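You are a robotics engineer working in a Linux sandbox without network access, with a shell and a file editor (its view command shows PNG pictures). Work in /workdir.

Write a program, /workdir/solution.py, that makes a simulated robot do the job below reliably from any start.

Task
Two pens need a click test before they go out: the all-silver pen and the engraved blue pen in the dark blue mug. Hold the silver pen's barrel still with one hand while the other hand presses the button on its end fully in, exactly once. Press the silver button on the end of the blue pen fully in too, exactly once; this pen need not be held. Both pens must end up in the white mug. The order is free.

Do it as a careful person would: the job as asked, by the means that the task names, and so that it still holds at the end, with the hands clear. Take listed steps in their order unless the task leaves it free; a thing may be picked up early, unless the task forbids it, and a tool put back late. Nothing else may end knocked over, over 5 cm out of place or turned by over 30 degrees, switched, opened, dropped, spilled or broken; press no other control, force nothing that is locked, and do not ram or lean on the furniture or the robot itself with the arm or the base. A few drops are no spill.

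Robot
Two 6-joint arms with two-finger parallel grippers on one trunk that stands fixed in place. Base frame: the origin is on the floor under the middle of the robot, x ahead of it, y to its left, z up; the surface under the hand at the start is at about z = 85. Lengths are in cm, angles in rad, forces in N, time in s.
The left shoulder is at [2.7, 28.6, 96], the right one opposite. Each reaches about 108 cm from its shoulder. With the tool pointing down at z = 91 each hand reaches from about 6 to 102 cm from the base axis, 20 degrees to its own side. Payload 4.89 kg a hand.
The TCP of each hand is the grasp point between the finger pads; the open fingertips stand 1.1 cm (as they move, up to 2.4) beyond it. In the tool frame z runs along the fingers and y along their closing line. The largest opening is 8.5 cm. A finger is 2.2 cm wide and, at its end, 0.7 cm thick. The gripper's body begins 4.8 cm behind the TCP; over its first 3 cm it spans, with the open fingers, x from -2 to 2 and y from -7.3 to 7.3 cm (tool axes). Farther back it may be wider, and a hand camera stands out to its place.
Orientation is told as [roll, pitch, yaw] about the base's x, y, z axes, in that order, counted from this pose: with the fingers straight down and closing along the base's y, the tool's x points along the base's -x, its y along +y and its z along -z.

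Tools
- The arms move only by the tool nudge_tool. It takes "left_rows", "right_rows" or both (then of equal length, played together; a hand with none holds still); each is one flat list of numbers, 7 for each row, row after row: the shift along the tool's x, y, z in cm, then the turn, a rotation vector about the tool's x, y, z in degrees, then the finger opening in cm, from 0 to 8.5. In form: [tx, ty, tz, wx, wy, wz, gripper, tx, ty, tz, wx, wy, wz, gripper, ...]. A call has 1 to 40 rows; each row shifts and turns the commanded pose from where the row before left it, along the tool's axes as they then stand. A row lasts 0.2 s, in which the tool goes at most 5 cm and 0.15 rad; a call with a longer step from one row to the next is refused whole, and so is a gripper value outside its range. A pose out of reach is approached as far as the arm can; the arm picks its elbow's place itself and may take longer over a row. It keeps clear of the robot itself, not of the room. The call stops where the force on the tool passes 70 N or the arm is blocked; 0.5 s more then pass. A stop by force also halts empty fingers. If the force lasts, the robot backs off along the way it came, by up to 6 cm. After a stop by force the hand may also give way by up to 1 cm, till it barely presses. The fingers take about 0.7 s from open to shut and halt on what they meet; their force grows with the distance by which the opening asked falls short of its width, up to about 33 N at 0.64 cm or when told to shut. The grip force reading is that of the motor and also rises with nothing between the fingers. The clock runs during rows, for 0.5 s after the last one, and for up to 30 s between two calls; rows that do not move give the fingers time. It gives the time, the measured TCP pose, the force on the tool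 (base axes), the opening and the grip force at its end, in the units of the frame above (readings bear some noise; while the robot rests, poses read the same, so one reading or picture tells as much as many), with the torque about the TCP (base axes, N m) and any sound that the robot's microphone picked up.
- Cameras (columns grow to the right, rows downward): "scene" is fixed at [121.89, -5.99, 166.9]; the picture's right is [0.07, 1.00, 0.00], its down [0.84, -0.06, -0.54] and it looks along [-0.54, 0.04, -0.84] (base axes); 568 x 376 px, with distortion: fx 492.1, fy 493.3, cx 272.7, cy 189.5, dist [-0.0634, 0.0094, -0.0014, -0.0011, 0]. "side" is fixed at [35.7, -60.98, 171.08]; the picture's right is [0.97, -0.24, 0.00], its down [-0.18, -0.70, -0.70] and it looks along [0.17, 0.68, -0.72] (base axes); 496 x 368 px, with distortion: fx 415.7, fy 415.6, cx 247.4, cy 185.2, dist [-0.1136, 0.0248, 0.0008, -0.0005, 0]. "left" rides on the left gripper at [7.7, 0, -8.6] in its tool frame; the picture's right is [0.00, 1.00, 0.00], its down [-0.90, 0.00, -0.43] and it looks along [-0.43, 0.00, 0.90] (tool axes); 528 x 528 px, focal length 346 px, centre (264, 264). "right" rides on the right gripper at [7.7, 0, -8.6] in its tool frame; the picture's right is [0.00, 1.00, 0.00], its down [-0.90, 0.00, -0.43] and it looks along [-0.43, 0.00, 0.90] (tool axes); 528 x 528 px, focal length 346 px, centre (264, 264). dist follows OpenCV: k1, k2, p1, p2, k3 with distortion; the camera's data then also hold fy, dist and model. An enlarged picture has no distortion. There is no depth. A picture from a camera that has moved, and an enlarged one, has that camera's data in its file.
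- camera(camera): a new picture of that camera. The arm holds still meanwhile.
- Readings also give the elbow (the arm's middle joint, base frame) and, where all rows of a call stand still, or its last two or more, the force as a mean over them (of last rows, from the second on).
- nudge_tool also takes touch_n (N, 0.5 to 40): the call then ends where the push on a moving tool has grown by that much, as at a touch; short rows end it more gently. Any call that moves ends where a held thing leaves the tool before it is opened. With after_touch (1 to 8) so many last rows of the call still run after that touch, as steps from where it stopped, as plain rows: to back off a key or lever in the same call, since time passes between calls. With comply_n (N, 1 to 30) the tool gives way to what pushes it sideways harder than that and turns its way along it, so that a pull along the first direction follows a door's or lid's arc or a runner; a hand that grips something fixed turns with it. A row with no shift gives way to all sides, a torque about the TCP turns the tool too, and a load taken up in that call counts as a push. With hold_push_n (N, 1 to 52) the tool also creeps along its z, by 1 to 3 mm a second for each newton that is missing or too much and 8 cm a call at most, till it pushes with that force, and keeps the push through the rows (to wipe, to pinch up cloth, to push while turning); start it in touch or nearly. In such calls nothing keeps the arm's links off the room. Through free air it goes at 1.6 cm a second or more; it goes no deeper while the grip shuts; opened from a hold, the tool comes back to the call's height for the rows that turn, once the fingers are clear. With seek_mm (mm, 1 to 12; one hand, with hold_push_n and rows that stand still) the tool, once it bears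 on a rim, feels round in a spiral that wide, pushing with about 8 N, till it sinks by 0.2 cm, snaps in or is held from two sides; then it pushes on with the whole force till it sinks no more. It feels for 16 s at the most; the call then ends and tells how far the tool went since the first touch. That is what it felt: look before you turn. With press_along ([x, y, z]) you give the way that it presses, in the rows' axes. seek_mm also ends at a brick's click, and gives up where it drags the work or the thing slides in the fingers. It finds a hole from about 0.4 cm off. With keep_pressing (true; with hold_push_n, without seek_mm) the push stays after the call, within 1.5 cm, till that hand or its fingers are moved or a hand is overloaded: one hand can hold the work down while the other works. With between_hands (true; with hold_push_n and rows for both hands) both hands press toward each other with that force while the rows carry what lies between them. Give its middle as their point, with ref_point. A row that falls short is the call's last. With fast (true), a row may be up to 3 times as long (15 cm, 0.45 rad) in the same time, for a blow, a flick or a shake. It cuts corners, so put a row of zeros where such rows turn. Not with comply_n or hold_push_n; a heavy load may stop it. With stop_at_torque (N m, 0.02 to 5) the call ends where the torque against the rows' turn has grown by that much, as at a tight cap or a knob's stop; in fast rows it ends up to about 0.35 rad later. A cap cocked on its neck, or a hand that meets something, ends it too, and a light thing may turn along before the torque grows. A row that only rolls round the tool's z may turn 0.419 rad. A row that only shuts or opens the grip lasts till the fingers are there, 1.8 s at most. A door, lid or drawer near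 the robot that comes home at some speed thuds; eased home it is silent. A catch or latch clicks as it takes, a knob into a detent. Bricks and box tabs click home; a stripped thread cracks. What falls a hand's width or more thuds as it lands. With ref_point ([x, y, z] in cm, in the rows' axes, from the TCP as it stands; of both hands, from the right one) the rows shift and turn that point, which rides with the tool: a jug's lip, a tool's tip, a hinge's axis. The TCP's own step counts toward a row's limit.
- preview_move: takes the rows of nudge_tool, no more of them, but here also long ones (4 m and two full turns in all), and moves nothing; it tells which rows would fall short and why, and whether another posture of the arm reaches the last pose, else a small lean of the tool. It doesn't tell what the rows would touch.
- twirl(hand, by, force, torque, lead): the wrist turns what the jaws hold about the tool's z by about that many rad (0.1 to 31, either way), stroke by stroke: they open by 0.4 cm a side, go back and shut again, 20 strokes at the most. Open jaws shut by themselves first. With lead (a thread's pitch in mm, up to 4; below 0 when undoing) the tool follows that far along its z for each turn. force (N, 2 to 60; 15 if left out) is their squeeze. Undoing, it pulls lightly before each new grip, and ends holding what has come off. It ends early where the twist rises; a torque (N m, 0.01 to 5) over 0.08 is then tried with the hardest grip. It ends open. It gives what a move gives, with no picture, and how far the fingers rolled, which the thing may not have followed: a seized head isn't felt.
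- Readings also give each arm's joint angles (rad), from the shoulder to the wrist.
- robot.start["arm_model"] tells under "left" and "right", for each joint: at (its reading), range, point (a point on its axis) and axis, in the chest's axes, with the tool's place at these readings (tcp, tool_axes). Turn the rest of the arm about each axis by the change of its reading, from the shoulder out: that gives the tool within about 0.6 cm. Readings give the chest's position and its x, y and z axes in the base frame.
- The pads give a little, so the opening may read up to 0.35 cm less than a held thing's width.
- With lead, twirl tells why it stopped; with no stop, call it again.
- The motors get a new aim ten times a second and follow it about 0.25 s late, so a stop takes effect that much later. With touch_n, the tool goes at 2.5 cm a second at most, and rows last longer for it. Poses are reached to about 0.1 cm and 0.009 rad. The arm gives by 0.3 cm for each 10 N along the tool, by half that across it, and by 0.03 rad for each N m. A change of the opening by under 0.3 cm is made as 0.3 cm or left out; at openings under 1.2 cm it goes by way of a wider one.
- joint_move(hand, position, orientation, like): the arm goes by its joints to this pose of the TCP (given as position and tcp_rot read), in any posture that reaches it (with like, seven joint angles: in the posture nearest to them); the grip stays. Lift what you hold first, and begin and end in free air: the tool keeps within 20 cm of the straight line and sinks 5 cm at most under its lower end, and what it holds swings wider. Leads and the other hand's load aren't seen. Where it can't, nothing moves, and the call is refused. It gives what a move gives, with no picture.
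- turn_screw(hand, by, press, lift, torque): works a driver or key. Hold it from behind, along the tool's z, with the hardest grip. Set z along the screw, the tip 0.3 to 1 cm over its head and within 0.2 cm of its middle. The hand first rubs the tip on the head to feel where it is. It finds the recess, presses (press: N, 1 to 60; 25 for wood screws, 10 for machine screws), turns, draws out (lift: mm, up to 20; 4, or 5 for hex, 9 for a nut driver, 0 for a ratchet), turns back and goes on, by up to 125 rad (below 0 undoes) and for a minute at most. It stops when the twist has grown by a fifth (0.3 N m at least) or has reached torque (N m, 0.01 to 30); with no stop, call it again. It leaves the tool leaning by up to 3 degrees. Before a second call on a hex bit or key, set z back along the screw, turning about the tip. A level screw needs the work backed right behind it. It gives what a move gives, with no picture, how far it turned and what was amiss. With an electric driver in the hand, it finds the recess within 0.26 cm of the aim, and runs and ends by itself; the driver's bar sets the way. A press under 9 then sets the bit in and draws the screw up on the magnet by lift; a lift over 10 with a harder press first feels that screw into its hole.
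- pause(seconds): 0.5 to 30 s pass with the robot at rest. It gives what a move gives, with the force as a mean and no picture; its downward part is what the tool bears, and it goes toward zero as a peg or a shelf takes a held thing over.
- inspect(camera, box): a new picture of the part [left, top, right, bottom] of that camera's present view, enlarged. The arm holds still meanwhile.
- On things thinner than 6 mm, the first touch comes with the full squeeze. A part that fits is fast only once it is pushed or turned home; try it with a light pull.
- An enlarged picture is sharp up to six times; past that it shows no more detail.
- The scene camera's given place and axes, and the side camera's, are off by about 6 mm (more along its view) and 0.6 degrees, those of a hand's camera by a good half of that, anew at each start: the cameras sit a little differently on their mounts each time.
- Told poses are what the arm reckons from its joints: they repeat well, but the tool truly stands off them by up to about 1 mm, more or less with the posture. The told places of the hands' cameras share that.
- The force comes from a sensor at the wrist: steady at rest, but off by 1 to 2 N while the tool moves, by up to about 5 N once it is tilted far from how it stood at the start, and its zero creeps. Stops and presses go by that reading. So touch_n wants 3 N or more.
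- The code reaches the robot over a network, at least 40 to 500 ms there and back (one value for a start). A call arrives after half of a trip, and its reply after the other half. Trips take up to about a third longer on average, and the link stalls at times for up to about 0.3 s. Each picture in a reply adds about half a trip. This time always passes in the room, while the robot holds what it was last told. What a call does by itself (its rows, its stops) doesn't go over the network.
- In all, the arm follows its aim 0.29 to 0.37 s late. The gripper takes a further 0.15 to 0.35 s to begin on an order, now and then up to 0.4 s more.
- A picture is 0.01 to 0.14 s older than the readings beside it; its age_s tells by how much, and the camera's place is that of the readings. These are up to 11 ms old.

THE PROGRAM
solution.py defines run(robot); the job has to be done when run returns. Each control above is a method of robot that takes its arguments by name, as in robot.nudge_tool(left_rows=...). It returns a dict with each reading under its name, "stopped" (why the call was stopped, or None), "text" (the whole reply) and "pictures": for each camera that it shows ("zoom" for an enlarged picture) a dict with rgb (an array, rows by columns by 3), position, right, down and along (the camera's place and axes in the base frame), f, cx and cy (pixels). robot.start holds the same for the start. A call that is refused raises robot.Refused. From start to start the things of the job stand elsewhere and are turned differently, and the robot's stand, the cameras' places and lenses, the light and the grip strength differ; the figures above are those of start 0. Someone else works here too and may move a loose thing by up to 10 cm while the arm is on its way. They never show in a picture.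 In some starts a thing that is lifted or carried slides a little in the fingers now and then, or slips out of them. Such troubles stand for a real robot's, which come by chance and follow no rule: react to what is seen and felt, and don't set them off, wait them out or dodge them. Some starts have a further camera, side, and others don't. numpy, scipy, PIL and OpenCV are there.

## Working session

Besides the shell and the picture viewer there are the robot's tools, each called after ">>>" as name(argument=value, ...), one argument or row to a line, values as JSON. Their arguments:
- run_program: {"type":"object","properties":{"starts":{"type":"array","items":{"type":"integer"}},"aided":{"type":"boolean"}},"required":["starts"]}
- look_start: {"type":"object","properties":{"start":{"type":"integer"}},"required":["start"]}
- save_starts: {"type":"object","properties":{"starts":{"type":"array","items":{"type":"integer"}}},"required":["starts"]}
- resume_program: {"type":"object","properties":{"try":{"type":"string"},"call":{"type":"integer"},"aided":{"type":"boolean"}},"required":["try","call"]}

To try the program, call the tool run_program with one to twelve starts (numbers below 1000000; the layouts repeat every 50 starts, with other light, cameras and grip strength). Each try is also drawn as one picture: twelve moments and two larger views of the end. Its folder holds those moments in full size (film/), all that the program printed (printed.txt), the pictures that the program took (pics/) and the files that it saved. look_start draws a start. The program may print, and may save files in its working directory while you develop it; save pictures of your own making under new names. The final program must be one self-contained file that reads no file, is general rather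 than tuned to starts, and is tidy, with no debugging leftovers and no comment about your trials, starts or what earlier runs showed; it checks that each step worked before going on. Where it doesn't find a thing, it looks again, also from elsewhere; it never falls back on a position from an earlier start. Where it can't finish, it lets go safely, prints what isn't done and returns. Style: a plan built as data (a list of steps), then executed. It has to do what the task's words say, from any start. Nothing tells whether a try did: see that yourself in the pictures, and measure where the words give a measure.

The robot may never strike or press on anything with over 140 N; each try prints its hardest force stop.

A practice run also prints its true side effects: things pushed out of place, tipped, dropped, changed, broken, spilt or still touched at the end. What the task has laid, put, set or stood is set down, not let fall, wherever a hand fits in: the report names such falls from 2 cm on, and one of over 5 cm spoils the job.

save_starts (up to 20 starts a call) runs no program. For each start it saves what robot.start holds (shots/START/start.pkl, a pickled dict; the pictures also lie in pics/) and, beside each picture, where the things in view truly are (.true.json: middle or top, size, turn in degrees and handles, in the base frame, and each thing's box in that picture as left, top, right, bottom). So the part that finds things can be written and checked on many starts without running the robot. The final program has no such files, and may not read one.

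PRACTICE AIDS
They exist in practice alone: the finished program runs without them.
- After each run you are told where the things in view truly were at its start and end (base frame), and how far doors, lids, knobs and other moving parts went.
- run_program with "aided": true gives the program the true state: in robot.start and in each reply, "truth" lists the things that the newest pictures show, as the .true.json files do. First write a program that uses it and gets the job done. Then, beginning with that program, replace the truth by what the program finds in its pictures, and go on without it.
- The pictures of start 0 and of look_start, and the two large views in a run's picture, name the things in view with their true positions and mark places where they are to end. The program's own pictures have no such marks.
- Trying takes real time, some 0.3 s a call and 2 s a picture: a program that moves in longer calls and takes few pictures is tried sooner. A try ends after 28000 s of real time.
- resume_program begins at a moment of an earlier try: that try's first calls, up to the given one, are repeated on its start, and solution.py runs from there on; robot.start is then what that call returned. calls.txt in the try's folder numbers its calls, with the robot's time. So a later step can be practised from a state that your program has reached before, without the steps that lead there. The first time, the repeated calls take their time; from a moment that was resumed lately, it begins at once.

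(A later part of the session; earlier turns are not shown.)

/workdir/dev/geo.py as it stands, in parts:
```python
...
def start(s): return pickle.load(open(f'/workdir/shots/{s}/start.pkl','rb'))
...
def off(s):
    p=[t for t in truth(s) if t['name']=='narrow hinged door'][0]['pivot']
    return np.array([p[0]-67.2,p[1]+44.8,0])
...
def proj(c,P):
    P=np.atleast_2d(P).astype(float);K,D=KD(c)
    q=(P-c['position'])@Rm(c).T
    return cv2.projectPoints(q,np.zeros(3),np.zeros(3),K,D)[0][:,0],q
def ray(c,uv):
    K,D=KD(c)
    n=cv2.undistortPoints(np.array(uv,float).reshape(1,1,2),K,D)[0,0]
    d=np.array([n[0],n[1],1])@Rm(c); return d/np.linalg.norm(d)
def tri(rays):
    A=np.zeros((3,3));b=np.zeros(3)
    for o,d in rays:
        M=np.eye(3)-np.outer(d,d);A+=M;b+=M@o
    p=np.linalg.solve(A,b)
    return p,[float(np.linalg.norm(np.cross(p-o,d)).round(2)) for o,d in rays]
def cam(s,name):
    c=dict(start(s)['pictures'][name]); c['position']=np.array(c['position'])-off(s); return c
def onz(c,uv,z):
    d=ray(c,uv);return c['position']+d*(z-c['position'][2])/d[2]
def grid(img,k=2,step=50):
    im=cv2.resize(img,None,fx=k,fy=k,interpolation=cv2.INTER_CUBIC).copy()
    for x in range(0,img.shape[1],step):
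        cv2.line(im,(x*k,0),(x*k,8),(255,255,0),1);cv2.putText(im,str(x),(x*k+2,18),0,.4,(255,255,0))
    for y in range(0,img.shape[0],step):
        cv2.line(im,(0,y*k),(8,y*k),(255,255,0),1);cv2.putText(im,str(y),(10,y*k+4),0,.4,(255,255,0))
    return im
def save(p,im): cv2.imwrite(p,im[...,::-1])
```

View /workdir/v/m.png

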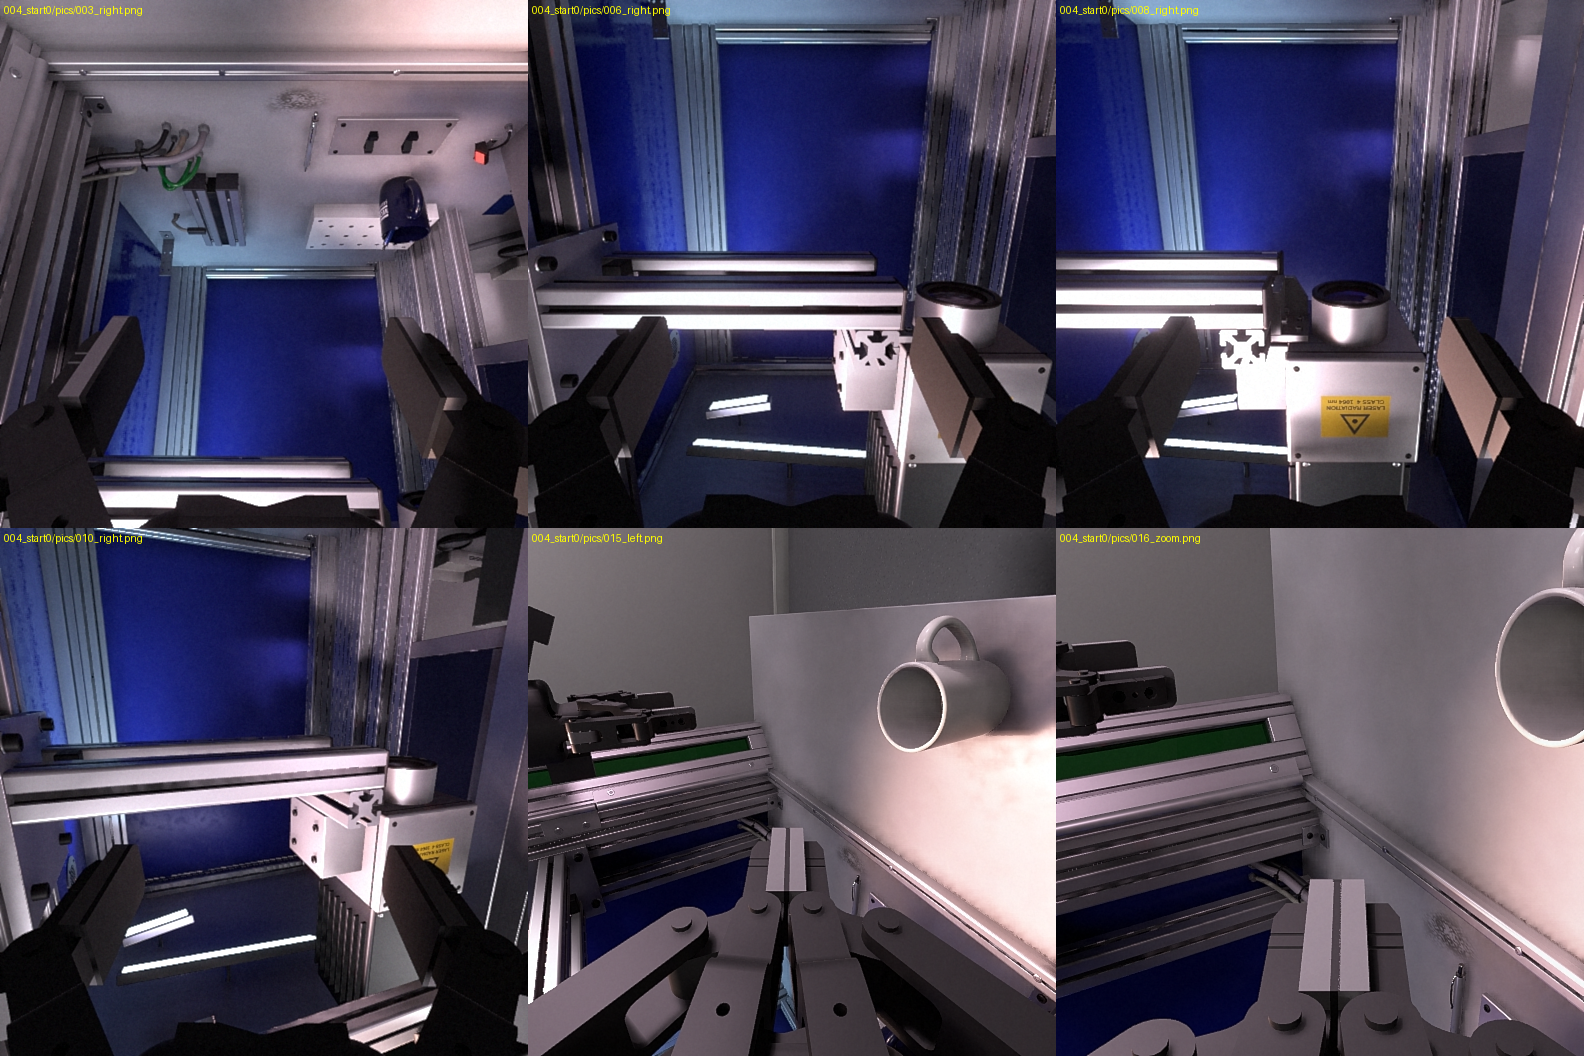

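```bash
cd /workdir; cat > /tmp/t.py <<'E'
import sys;sys.path.insert(0,'dev')
from geo import *
def L(n):
    c=json.load(open(f'runs/004_start0/pics/{n}.json'));return {k:np.array(v) if isinstance(v,list) else v for k,v in c.items()}
a,b,c,d=L('003_right'),L('006_right'),L('008_right'),L('010_right')
def T(n,*x): print(n,*[np.round(v,1) for v in tri([(k['position'],ray(k,uv)) for k,uv in x])])
T('beam end low',(b,(377,289)),(c,(207,289)))
T('beam end up',(b,(377,329)),(c,(207,330)))
T('beam2 end low',(b,(348,256)),(c,(222,256)))
T('lens',(b,(430,294)),(c,(294,294)))
T('box front low left',(b,(380,347)),(c,(230,363)))
T('box front low right',(b,(521,355)),(c,(368,363)))
T('beam right end',(b,(14,289)),(d,(8,241)))
for n,uv,z in [('sill inner',(222,80),85),('sill outer',(222,53),85),('sill mid',(222,72),86.5),('sill right end',(47,70),86),('bracket',(95,105),86),('plate corners',(336,119),85.3),('p',(458,119),85.3),('p',(445,155),85.3),('p',(328,155),85.3),('lamp',(481,157),88),('block',(313,205),85),('block',(438,205),85),('pipes',(204,128),85),('rail',(238,175),85)]:
    print(n,onz(a,uv,z).round(1))
e=cam(8,'left')
for n,uv,z in [('post front L',(314,250),85),('post front R',(345,250),85),('sill end',(322,283),85),('inner post',(262,305),85)]:
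    print(n,onz(e,uv,z).round(1))
ims=[]
for s,n in [(7,'side'),(9,'side'),(12,'side'),(13,'side')]:
    ims.append(grid(cam(s,n)['rgb'],2))
save('v/m.png',np.vstack([np.hstack(ims[:2]),np.hstack(ims[2:])]))
E
python3 /tmp/t.py
```

```text
beam end low [ 73.9 -10.  129.1] [0. 0.]
beam end up [ 72.9 -10.  132.5] [0.1 0.1]
beam2 end low [ 85.  -10.  128.9] [0. 0.]
lens [ 80.9  -1.6 132.2] [0. 0.]
box front low left [ 75.5  -8.4 136.6] [0.8 0.8]
box front low right [ 74.9   5.1 136.6] [0.4 0.4]
beam right end [ 73.9 -42.  128.9] [0.2 0.2]
sill inner [ 70.9 -25.5  85. ]
sill outer [ 67.3 -25.1  85. ]
sill mid [ 68.5 -25.1  86.5]
sill right end [ 68.6 -45.5  86. ]
bracket [ 73.9 -42.4  86. ]
plate corners [ 77.2 -10.3  85.3]
p [77.2  6.7 85.3]
p [85.2  8.8 85.3]
p [ 85.2 -10.   85.3]
lamp [82.1 12.2 88. ]
block [102.1 -10.3  85. ]
block [102.1  15.6  85. ]
pipes [ 79.3 -29.1  85. ]
rail [ 91.3 -25.1  85. ]
post front L [62.9 24.3 85. ]
post front R [62.9 28.4 85. ]
sill end [67.8 25.7 85. ]
inner post [71.3 17.5 85. ]
```

View /workdir/v/m.png

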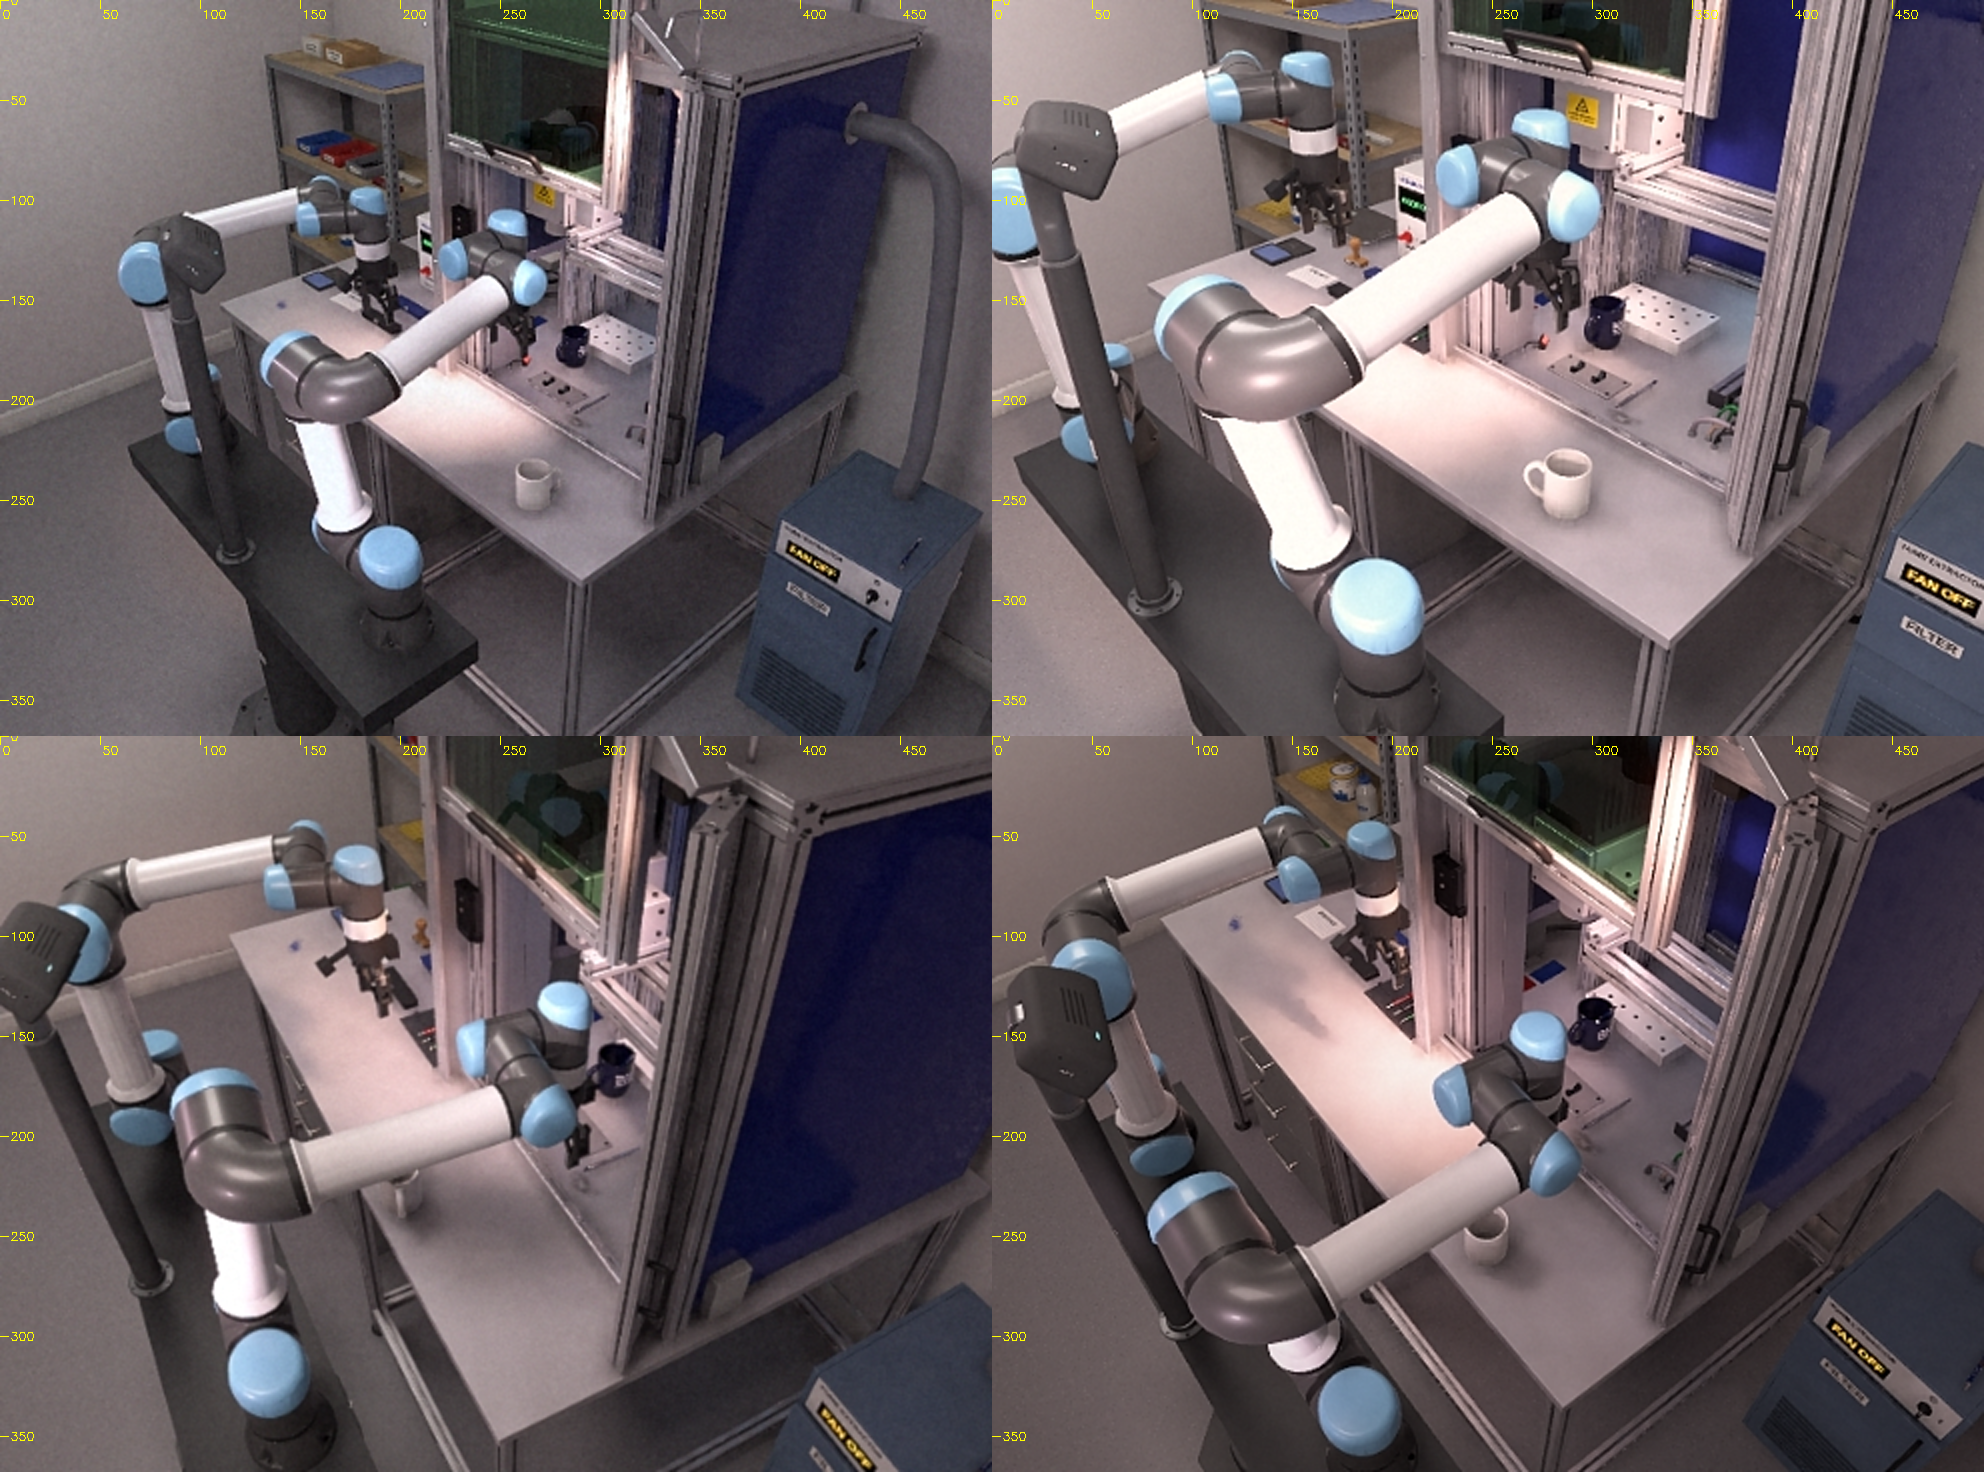

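```bash
cd /workdir; cat > dev/kin.py <<'E'
import numpy as np
from scipy.spatial.transform import Rotation as Rot

UP = np.array([0.0, 0.0, 1.0])
DOWNWARD = np.diag([-1.0, 1.0, -1.0])
TABLE = 85.0
BASE = np.array([6.0, -42.0, 96.0])
UPPER, FORE, SIDE, LINK, TOOL = 42.5, 39.2, 13.4, 10.0, 24.2
MIRROR = {"right": np.ones(3), "left": np.array([1.0, -1.0, 1.0])}
LOW = np.array([-1.5, -1.3, 0.22, -1.05, 0.35, -2.95])
HIGH = np.array([1.6, 1.8, 2.75, 4.6, 2.75, 2.95])


def unit(v):
    return np.asarray(v, float) / np.linalg.norm(v)


def cross(a, b):
    return np.array([a[1] * b[2] - a[2] * b[1], a[2] * b[0] - a[0] * b[2], a[0] * b[1] - a[1] * b[0]])


def chain(q):
    r = np.array([np.cos(q[0]), np.sin(q[0]), 0.0])
    s = np.array([-r[1], r[0], 0.0])
    def ray(a):
        return r * np.sin(a) + UP * np.cos(a)
    elbow = BASE + UPPER * ray(q[1])
    wrist = elbow + FORE * ray(q[1] + q[2])
    u = ray(q[1] + q[2] - q[3] + np.pi / 2)
    z = s * np.cos(q[4]) - cross(u, s) * np.sin(q[4])
    x = -u * np.cos(q[5]) - cross(z, u) * np.sin(q[5])
    tcp = wrist + SIDE * s + LINK * u + TOOL * z
    return s, elbow, wrist, u, tcp, np.column_stack([x, cross(z, x), z])


def forward(hand, q):
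    m = MIRROR[hand]
    tcp, axes = chain(q)[4:]
    return tcp * m, axes * np.outer(m, m)


def inverse(hand, p, axes):
    m = MIRROR[hand]
    x, _, z = (axes * np.outer(m, m)).T
    c = p * m - TOOL * z - BASE
    rho = np.hypot(c[0], c[1])
    if rho < SIDE + 3:
        return None
    q0 = np.arctan2(c[1], c[0]) - np.arcsin(SIDE / rho)
    r = np.array([np.cos(q0), np.sin(q0), 0.0])
    s = np.array([-r[1], r[0], 0.0])
    q4 = np.arccos(np.clip(z @ s, -0.999, 0.999))
    u = unit(cross(z, s))
    a, b = (c - LINK * u) @ r, (c - LINK * u)[2]
    bend = (a * a + b * b - UPPER ** 2 - FORE ** 2) / (2 * UPPER * FORE)
    if abs(bend) > 1:
        return None
    q2 = np.arccos(bend)
    q1 = np.arctan2(a, b) - np.arctan2(FORE * np.sin(q2), UPPER + FORE * bend)
    q3 = (q1 + q2 + np.pi / 2 - np.arctan2(u @ r, u[2]) + 1.4) % (2 * np.pi) - 1.4
    q = np.array([q0, q1, q2, q3, q4, np.arctan2(-x @ cross(z, u), -x @ u)])
    return q if np.all(q > LOW) and np.all(q < HIGH) else None


def hand_balls(opening):
    half = opening / 2
    balls = [(0, 0, z, 4.3) for z in (-26, -22, -18, -14, -10.5)] + [(0, 0, -6.5, 2.8)]
    balls += [(8.3, y, -10.2, 2.6) for y in (-3, 0, 3)]
    for s in (-1, 1):
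        balls += [(0, s * (3.2 + half / 2), -6, 2.3), (0, s * (2.2 + half * 0.75), -3, 2.0),
                  (0, s * (half + 0.6), -0.3, 1.3)]
    return np.array(balls, float)


def arm_balls(hand, q, opening):
    s, elbow, wrist, u, tcp, axes = chain(q)
    t = np.linspace(0, 1, 8)[:, None]
    h = hand_balls(opening)
    parts = [(BASE + 13.8 * s + t * (elbow - BASE), 6.2), (elbow + np.outer([1, 7], s), 6.2),
             (elbow + 0.7 * s + t * (wrist - elbow), 4.6), (wrist + np.outer([-2.5, 6], s), 4.4),
             (wrist + SIDE * s + np.outer([-2.5, 3], u), 4.4)]
    centres = np.vstack([c for c, _ in parts] + [tcp + h[:, :3] @ axes.T])
    radii = np.concatenate([np.full(len(c), r) for c, r in parts] + [h[:, 3]])
    return centres * MIRROR[hand], radii
E
cat > /tmp/t.py <<'E'
import sys;sys.path.insert(0,'dev')
from geo import *; from kin import *
def qof(d,h): return np.delete(d[h+'_joint angles'],2)
for s in (0,5,9):
  d=start(s)
  for h in('left','right'):
    p,R=forward(h,qof(d,h));print((p-d[h+'_position']).round(2),(inverse(h,p,R)-qof(d,h)).round(4), Rot.from_matrix(R@DOWNWARD).as_euler('xyz').round(3))
print(forward('left',[-0.194,-0.26,2.005,1.428,0.555,-0.374]))
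BOX=[((62.5,24,85),(72,29,200)),((71,17,85),(82,27,200)),((62,19.5,120),(68,25,137)),((57,-57,85),(72,-43,180)),((72,-47,85),(90,-41.5,180)),((72.5,-43,128.5),(90,6,150)),((60,-22,144),(70,25,200)),((67,-45,85),(71,25,87)),((78,-42,85),(90,-28,93)),((91,-35,85),(112,-24.5,90)),((102,-11,85),(117,16,88.5)),((77,-10.4,85),(85.4,8,85.7)),((79,10,85),(86,15,90)),((34.5,-60,83),(130,90,85))]
ims=[]
for s,n in [(7,'side'),(12,'side'),(5,'scene'),(4,'side')]:
    d=start(s);c=d['pictures'][n];k=2
    im=cv2.resize(c['rgb'],None,fx=k,fy=k,interpolation=cv2.INTER_CUBIC)
    for h in('left','right'):
        C,r=arm_balls(h,qof(d,h),8.5);uv,q=proj(c,C)
        for a,b,rr in zip(uv,q,r):
            if b[2]>5 and abs(b[0]/b[2])<1 and abs(b[1]/b[2])<1: cv2.circle(im,tuple((a*k).astype(int)),int(rr*c['f']/b[2]*k),(0,255,0),1)
    for lo,hi in BOX:
        P=np.array([[(lo,hi)[i>>a&1][a] for a in range(3)] for i in range(8)],float)+off(s)
        for i in range(8):
            for a in range(3):
                if not i>>a&1:
                    uv,q=proj(c,np.linspace(P[i],P[i|1<<a],20));ok=(q[:,2]>5)&(abs(q[:,0])<q[:,2])&(abs(q[:,1])<q[:,2])
                    if ok.sum()>1: cv2.polylines(im,[(uv[ok]*k).astype(np.int32)],False,(255,255,0),1)
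    ims.append(im[:736,:992])
save('v/m.png',np.vstack([np.hstack(ims[:2]),np.hstack(ims[2:])]))
E
python3 /tmp/t.py
```

```text
[-0.04  0.01  0.03] [-0. -0.  0.  0.  0. -0.] [0.    0.001 0.   ]
[ 0.03 -0.02  0.07] [0. 0. 0. 0. 0. 0.] [-0.    -0.002  0.   ]
[-0.02 -0.   -0.01] [ 0.  0. -0.  0.  0.  0.] [0.001 0.001 0.   ]
[ 0.01 -0.01  0.05] [0. 0. 0. 0. 0. 0.] [-0.    -0.002  0.   ]
[-0.01  0.03  0.05] [-0. -0.  0.  0.  0.  0.] [-0.001 -0.002 -0.002]
[-0.    0.03  0.01] [ 0.  0. -0. -0.  0.  0.] [-0.  0. -0.]
(array([ 45.13301248,  15.0715298 , 115.04344594]), array([[-9.99988134e-01,  4.07311552e-03,  2.67228399e-03],
       [-2.73805284e-04,  5.00695325e-01, -8.65623542e-01],
       [-4.86378478e-03, -8.65614003e-01, -5.00688268e-01]]))
```

View /workdir/v/m.png

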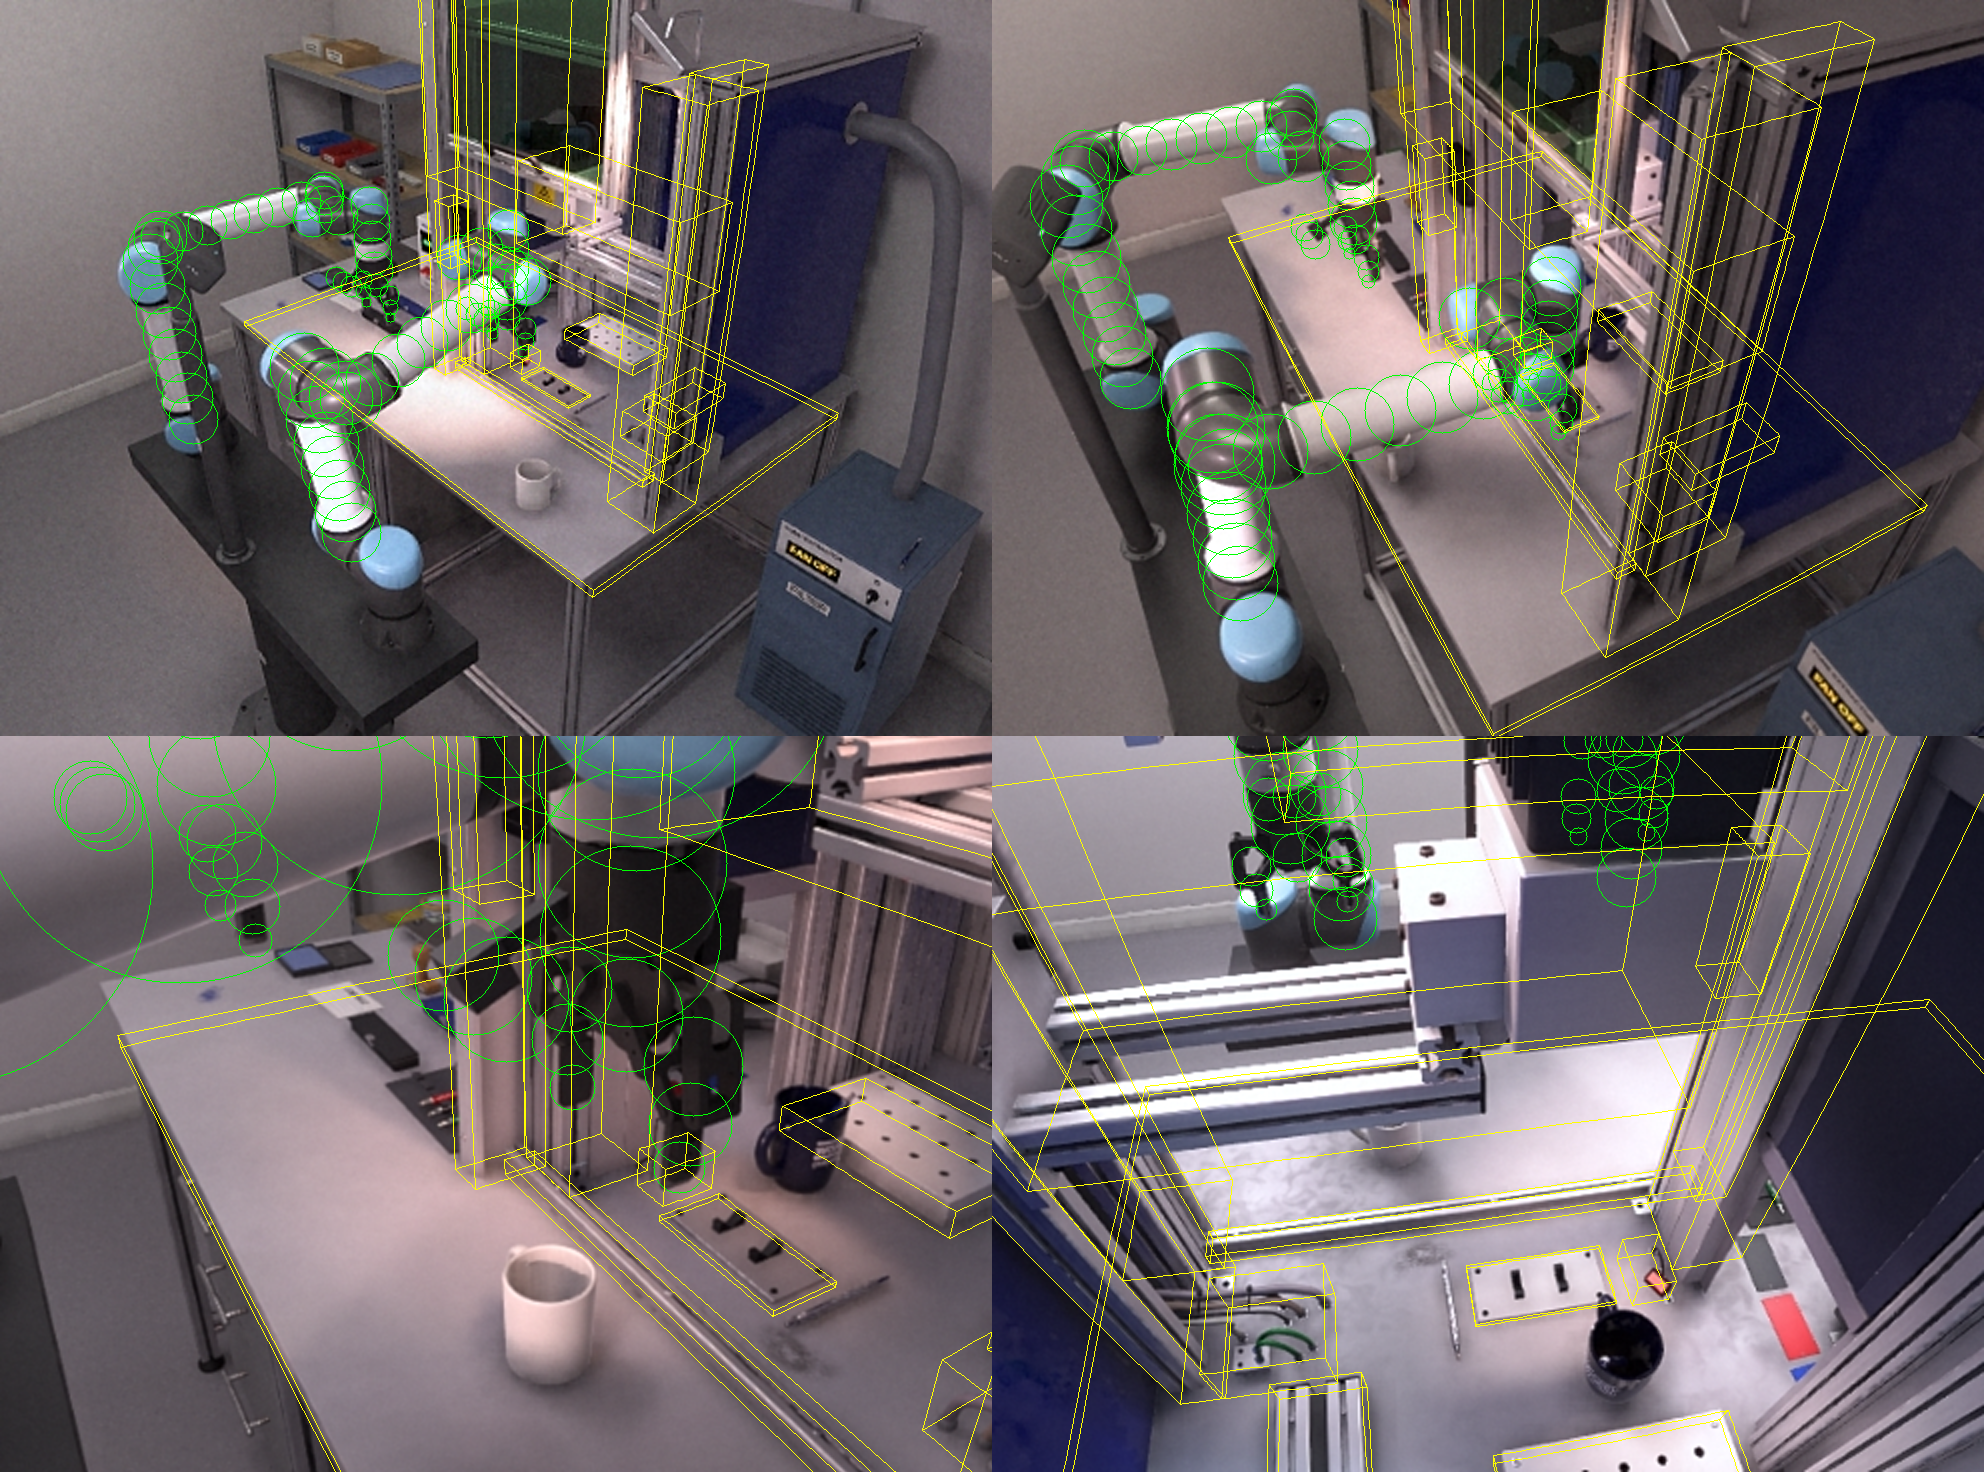

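```bash
cd /workdir; cat >> dev/kin.py <<'E'


def aim(z, x_hint):
    z = unit(z)
    x = unit(x_hint - z * (z @ np.asarray(x_hint, float)))
    return np.column_stack([x, cross(z, x), z])


def heading(turn, dip):
    t, d = np.radians([turn, dip])
    return np.array([np.cos(t) * np.cos(d), np.sin(t) * np.cos(d), -np.sin(d)])


def rows_through(poses, opening):
    rows = []
    for (p0, a0), (p1, a1) in zip(poses, poses[1:]):
        rows.append([*(a0.T @ (p1 - p0)), *np.degrees(Rot.from_matrix(a0.T @ a1).as_rotvec()), opening])
    return rows
E
cat > dev/drv.py <<'E'
import pickle
from kin import *
class D:
    def __init__(s,robot): s.robot=robot;s.r=robot.start;s.g={'left':s.r['left_opening'],'right':s.r['right_opening']};s.n=0
    def pose(s,h): return np.array(s.r[h+'_position'],float),Rot.from_euler('xyz',s.r[h+'_tcp_rot']).as_matrix()@DOWNWARD
    def q(s,h): return np.delete(s.r[h+'_joint angles'],2)
    def send(s,h,rows,**k):
        for i in range(0,len(rows),40):
            s.r=s.robot.nudge_tool(**{h+'_rows':[float(v) for r in rows[i:i+40] for v in r]},**k)
            extra=[l for l in s.r['text'].split('\n') if not l.startswith(('left','right','chest','clock'))]
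            print(h,'t',s.r['clock'],s.r[h+'_position'],'F',s.r[h+'_contact_force'],'op',s.r[h+'_opening'],s.r[h+'_finger_force'],s.r['stopped'],extra)
            if s.r['stopped']: break
        return s.r
    def go(s,h,p,R,g=None):
        if g is not None: s.g[h]=g
        g=min(s.g[h],8.5)
        q0=s.q(h);q1=inverse(h,np.array(p,float),R);assert q1 is not None,(p,R)
        n=2
        while True:
            P=[s.pose(h)]+[forward(h,q0+(q1-q0)*t) for t in np.linspace(0,1,n)[1:]]
            rows=np.array(rows_through(P,g))
            if np.linalg.norm(rows[:,:3],axis=1).max()<4 and np.linalg.norm(rows[:,3:6],axis=1).max()<8: break
            n+=1
        return s.send(h,rows)
    def line(s,h,p,R=None,g=None,step=2,**k):
        if g is not None: s.g[h]=g
        p0,R0=s.pose(h);R=R0 if R is None else R;p=np.array(p,float)
        w=Rot.from_matrix(R0.T@R).as_rotvec()
        n=int(max(1,np.ceil(np.linalg.norm(p-p0)/step),np.ceil(np.linalg.norm(w)/.1)))
        P=[(p0+(p-p0)*t,R0@Rot.from_rotvec(w*t).as_matrix()) for t in np.linspace(0,1,n+1)]
        return s.send(h,rows_through(P,min(8.5,s.g[h])),**k)
    def grip(s,h,g):
        s.g[h]=g;return s.send(h,[[0]*6+[g]])
    def shot(s,h,name,at=None,k=4):
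        r=s.robot.camera(camera=h);c=r['pictures'][h]
        d={'pic':c,'truth':r.get('truth'),'r':{k:v for k,v in s.r.items() if k!='pictures'}}
        if at is not None:
            v=np.array([c['right'],c['down'],c['along']])@(np.array(at)-c['position']);u=v[:2]/v[2]*c['f']+264;w=264/k
            u=np.clip(u,w,528-w)
            d['zoom']=s.robot.inspect(camera=h,box=[int(u[0]-w),int(u[1]-w),int(u[0]+w),int(u[1]+w)])['pictures']['zoom']
        pickle.dump(d,open(name+'.pkl','wb'));return d
E
cat > solution.py <<'E'
import sys;sys.path.insert(0,'/workdir/dev')
from drv import *
def run(robot):
    d=D(robot)
    d.go('left',[40,28,115],DOWNWARD)
    d.go('right',[48,-20,110],DOWNWARD)
    d.go('right',[66,-13,97],aim(heading(0,80),[-1,0,0]))
    d.shot('right','s1',[80,-13,85.5],2)
    d.go('right',[80,-13,93],DOWNWARD)
    d.shot('right','s2',[80,-13,85.5],2)
    d.go('right',[66,-13,100],aim(heading(0,70),[-1,0,0]))
    d.go('right',[70,-10,104],aim(heading(35,45),[0,-.2,1]))
    d.shot('right','b1',[96,3,95],4)
    d.go('right',[85,-4,102],aim(heading(30,30),[.26,-.42,.87]))
    d.shot('right','b2',[96,3,95],3)
    d.go('right',[86,3,99],aim(heading(10,20),[.26,-.42,.87]))
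    d.shot('right','b3',[96,3,95],3)
    d.go('right',[90,-8,100],aim(heading(60,25),[.26,-.42,.87]))
    d.shot('right','b4',[96,3,95],3)
E
python3 - <<'E'
import sys;sys.path.insert(0,'/workdir/dev')
from kin import *
for p,R in [([70,-10,104],aim(heading(35,45),[0,-.2,1])),([85,-4,102],aim(heading(30,30),[.26,-.42,.87])),([86,3,99],aim(heading(10,20),[.26,-.42,.87])),([90,-8,100],aim(heading(60,25),[.26,-.42,.87])),([66,-13,100],aim(heading(0,70),[-1,0,0]))]:
    print(inverse('right',np.array(p,float),R))
E
```

```text
None
[ 0.22272891  0.72128489  1.45693604  3.20529169  1.31124432 -2.7200001 ]
[ 0.42856436  0.93958312  1.26339419  3.41409293  1.80920058 -2.57253506]
None
[0.28305892 0.3111368  1.70873573 2.3560896  1.66646642 0.26681068]
```

```bash
cd /workdir; python3 - <<'E'
import sys;sys.path.insert(0,'/workdir/dev')
import kin
from kin import *
kin.LOW[5]=-4;kin.HIGH[5]=4
a=[.26,-.42,.87]
for P in ([85.5,1.6,96],[95.5,2.2,96],[101.5,2.2,96],[101.5,-8,96]):
  for h in (0,15,30,45,60):
    print(P,h,[ (lambda q:None if q is None else (round(float(q[2]),2),round(float(q[5]),2),round(float(chain(q)[2][2]))))(inverse('right',np.array(P,float),aim(heading(h,e),a))) for e in (15,25,35,45)])
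print(inverse('right',np.array([70,-10,104.]),aim(heading(20,45),a)),inverse('right',np.array([89,-8,100.]),aim(heading(50,20),a)))
E
sed -i 's/aim(heading(35,45),\[0,-.2,1\])/aim(heading(20,45),[.26,-.42,.87])/; s/\[90,-8,100\],aim(heading(60,25)/[89,-8,100],aim(heading(50,20)/' solution.py
```

```text
[85.5, 1.6, 96] 0 [(1.22, -2.58, 93), (1.25, -2.5, 97), (1.23, -2.42, 102), (1.16, -2.34, 106)]
[85.5, 1.6, 96] 15 [(1.33, -2.61, 93), (1.34, -2.58, 97), (1.31, -2.54, 102), (1.24, -2.48, 106)]
[85.5, 1.6, 96] 30 [(1.37, -2.67, 93), (1.38, -2.68, 97), (1.34, -2.67, 102), (1.26, -2.62, 106)]
[85.5, 1.6, 96] 45 [(1.33, -2.77, 93), (1.35, -2.83, 97), (1.32, -2.84, 102), (1.24, -2.8, 107)]
[85.5, 1.6, 96] 60 [(1.24, -2.95, 93), (1.28, -3.06, 98), (1.25, -3.09, 103), (1.17, -3.04, 108)]
[95.5, 2.2, 96] 0 [(0.77, -2.59, 93), (0.81, -2.52, 97), (0.78, -2.45, 102), (0.67, -2.38, 106)]
[95.5, 2.2, 96] 15 [(0.91, -2.63, 93), (0.93, -2.6, 97), (0.89, -2.56, 102), (0.78, -2.5, 106)]
[95.5, 2.2, 96] 30 [(0.95, -2.68, 93), (0.96, -2.7, 97), (0.92, -2.69, 102), (0.81, -2.65, 106)]
[95.5, 2.2, 96] 45 [(0.88, -2.78, 93), (0.91, -2.84, 97), (0.87, -2.86, 102), (0.76, -2.82, 107)]
[95.5, 2.2, 96] 60 [(0.73, -2.96, 93), (0.79, -3.07, 98), (0.76, -3.1, 103), (0.64, -3.06, 108)]
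[101.5, 2.2, 96] 0 [(0.3, -2.6, 93), (0.37, -2.54, 97), (0.3, -2.47, 102), None]
[101.5, 2.2, 96] 15 [(0.55, -2.63, 93), (0.57, -2.61, 97), (0.5, -2.57, 102), (0.27, -2.52, 106)]
[101.5, 2.2, 96] 30 [(0.58, -2.69, 93), (0.61, -2.7, 97), (0.54, -2.7, 102), (0.32, -2.66, 106)]
[101.5, 2.2, 96] 45 [(0.46, -2.79, 93), (0.51, -2.85, 98), (0.45, -2.87, 102), None]
[101.5, 2.2, 96] 60 [None, (0.23, -3.08, 98), None, None]
[101.5, -8, 96] 0 [(0.75, -2.64, 93), (0.78, -2.59, 97), (0.74, -2.54, 102), (0.62, -2.48, 106)]
[101.5, -8, 96] 15 [(0.85, -2.66, 93), (0.87, -2.66, 97), (0.82, -2.64, 102), (0.69, -2.6, 106)]
[101.5, -8, 96] 30 [(0.84, -2.72, 93), (0.86, -2.76, 97), (0.81, -2.77, 102), (0.69, -2.75, 106)]
[101.5, -8, 96] 45 [(0.72, -2.84, 93), (0.77, -2.92, 98), (0.73, -2.96, 103), (0.6, -2.93, 107)]
[101.5, -8, 96] 60 [(0.49, -3.05, 93), (0.59, 3.09, 99), (0.55, 3.05, 104), (0.38, 3.1, 108)]
[ 0.25149128  0.32429034  1.84938327  2.9566878   1.50185552 -2.59690993] [ 0.04625608  0.88573632  1.32547177  3.28903512  0.80772198 -2.94679237]
```

>>> run_program(
  starts=[0],
  aided=true,
)

```text
start 0: the program ran to its end; ended at 20 s after 21 calls; force stops 0; side effects: door leaf is still touched; picture: runs/005_start0/film.png
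truly, at the start (base frame, cm): blank ballpoint pen middle [83.7, -13.1, 85.7], turned 90.0 degrees; mug middle [42.2, 0.7, 89.7], turned -175.0 degrees; pen button middle [97.1, 1.6, 97.0], slid to -0.0 (shut 0.0, open 0.5); engraved ballpoint pen middle [95.1, 4.3, 91.1], turned 31.0 degrees; narrow hinged door middle [62.9, -49.9, 132.1], turned to 125.0 degrees (shut 0.0, open 127.0)
truly, at the end (base frame, cm): blank ballpoint pen middle [83.7, -13.1, 85.7], turned 90.0 degrees; mug middle [42.2, 0.7, 89.7], turned -175.0 degrees; pen button middle [97.1, 1.6, 97.0], slid to -0.0 (shut 0.0, open 0.5); engraved ballpoint pen middle [95.1, 4.3, 91.1], turned 31.0 degrees; mug middle [93.1, 5.0, 90.2], turned -89.0 degrees; aluminium name plate middle [93.0, 29.5, 85.1], turned 1.0 degrees; aluminium name plate middle [83.5, 29.5, 85.1], turned -2.0 degrees; aluminium name plate middle [102.5, 29.5, 85.1], turned 4.0 degrees; blank ballpoint pen middle [69.9, 35.4, 86.2], turned 90.0 degrees; blank ballpoint pen middle [69.9, 38.6, 86.2], turned -90.0 degrees; side hatch middle [94.9, 19.3, 133.6], slid to 28.9 (shut 0.0, open 28.9); pen tray middle [70.5, 40.0, 85.5], turned -90.0 degrees; blank ballpoint pen middle [69.9, 41.4, 86.2], turned 90.0 degrees
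truly, parts that move: pen button slides from 0 (shut) to 5 (open) mm: -0 at the start, -0 to -0 on the way, -0 at the end; narrow hinged door turns from 0 (shut) to 127 (open) degrees: 125 at the start, 125 to 125 on the way, 125 at the end; side hatch slides from 0 (shut) to 289 (open) mm: 289 at the start, 289 to 289 on the way, 289 at the end; emergency stop slides from 0 (shut) to 8 (open) mm: 0 at the start, 0 to 0 on the way, 0 at the end; start button slides from 0 (shut) to 5 (open) mm: -0 at the start, -0 to -0 on the way, -0 at the end
left t 1.5 [39.95, 27.98, 115.04] F [0.0, 0.1, 0.2] op 8.53 0.2 None []
right t 3.0 [48.0, -19.93, 109.93] F [0.2, -0.6, 0.2] op 8.53 0.1 None []
right t 5.0 [66.01, -13.04, 97.02] F [0.4, 0.4, 0.0] op 8.53 0.0 None []
right t 6.9 [80.0, -12.95, 93.07] F [0.9, 0.7, -0.1] op 8.53 0.1 None []
right t 8.9 [65.97, -13.04, 99.94] F [-0.3, 0.6, 1.0] op 8.53 0.0 None []
right t 13.8 [69.97, -9.97, 104.08] F [-1.2, 1.0, 0.5] op 8.53 0.1 None []
right t 15.9 [85.04, -4.01, 101.94] F [-1.7, 1.4, 0.3] op 8.53 0.1 None []
right t 17.4 [86.02, 2.98, 99.08] F [-3.0, 1.3, 0.6] op 8.53 0.0 None []
right t 19.8 [88.85, -7.25, 99.74] F [-2.5, 0.7, -0.9] op 8.53 0.0 stopped in row 6 (right hand): the arm was blocked (forearm on something outside); the commanded pose is now the measured one ['the right forearm leant on something, up to 21 N', 'stops so far: 1', 'stopped in row 6 (right hand): the arm was blocked (forearm on something outside); the commanded pose is now the measured one']
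```

```bash
cd /workdir; cat > /tmp/t.py <<'E'
import sys;sys.path.insert(0,'dev')
from geo import *; from kin import *
R='runs/005_start0/'
d=pickle.load(open(R+'b4.pkl','rb'));q=np.delete(d['r']['right_joint angles'],2)
s,e,w,u,t,a=chain(q);print(q,'elbow',e+.7*s,'wrist',w,w+.7*s)
P={n:pickle.load(open(R+n+'.pkl','rb')) for n in ('s1','s2','b1','b2','b3','b4')}
rows=[[P['s1']['pic'],P['s1']['zoom'],P['s2']['pic'],P['b1']['pic']],[P['b1']['zoom'],P['b2']['zoom'],P['b3']['zoom'],P['b4']['zoom']],[P['s2']['zoom'],P['b2']['pic'],P['b3']['pic'],P['b4']['pic']]]
save('v/m.png',np.vstack([np.hstack([c['rgb'] for c in r]) for r in rows]))
print([t for t in P['b4']['truth'] if t['name']=='mug'])
E
python3 /tmp/t.py
```

```text
[ 0.068  0.881  1.337  3.309  0.864 -2.929] elbow [ 38.6601354  -39.07405979 123.04615369] wrist [ 69.90812502 -37.64753683  99.41020275] [ 69.8605617  -36.94915461  99.41020275]
[{'name': 'mug', 'centre': [42.2, 0.7, 89.7], 'size': [11.6, 7.8, 9.5], 'yaw': -175.0, 'tilt': 0, 'foot_top_z': [85.0, 94.5], 'handles': [[36.9, 0.2, 90.5]]}, {'name': 'mug', 'centre': [93.1, 5.0, 90.2], 'size': [8.2, 11.8, 10.3], 'yaw': -89.0, 'tilt': 0, 'foot_top_z': [85.0, 95.3]}]
```

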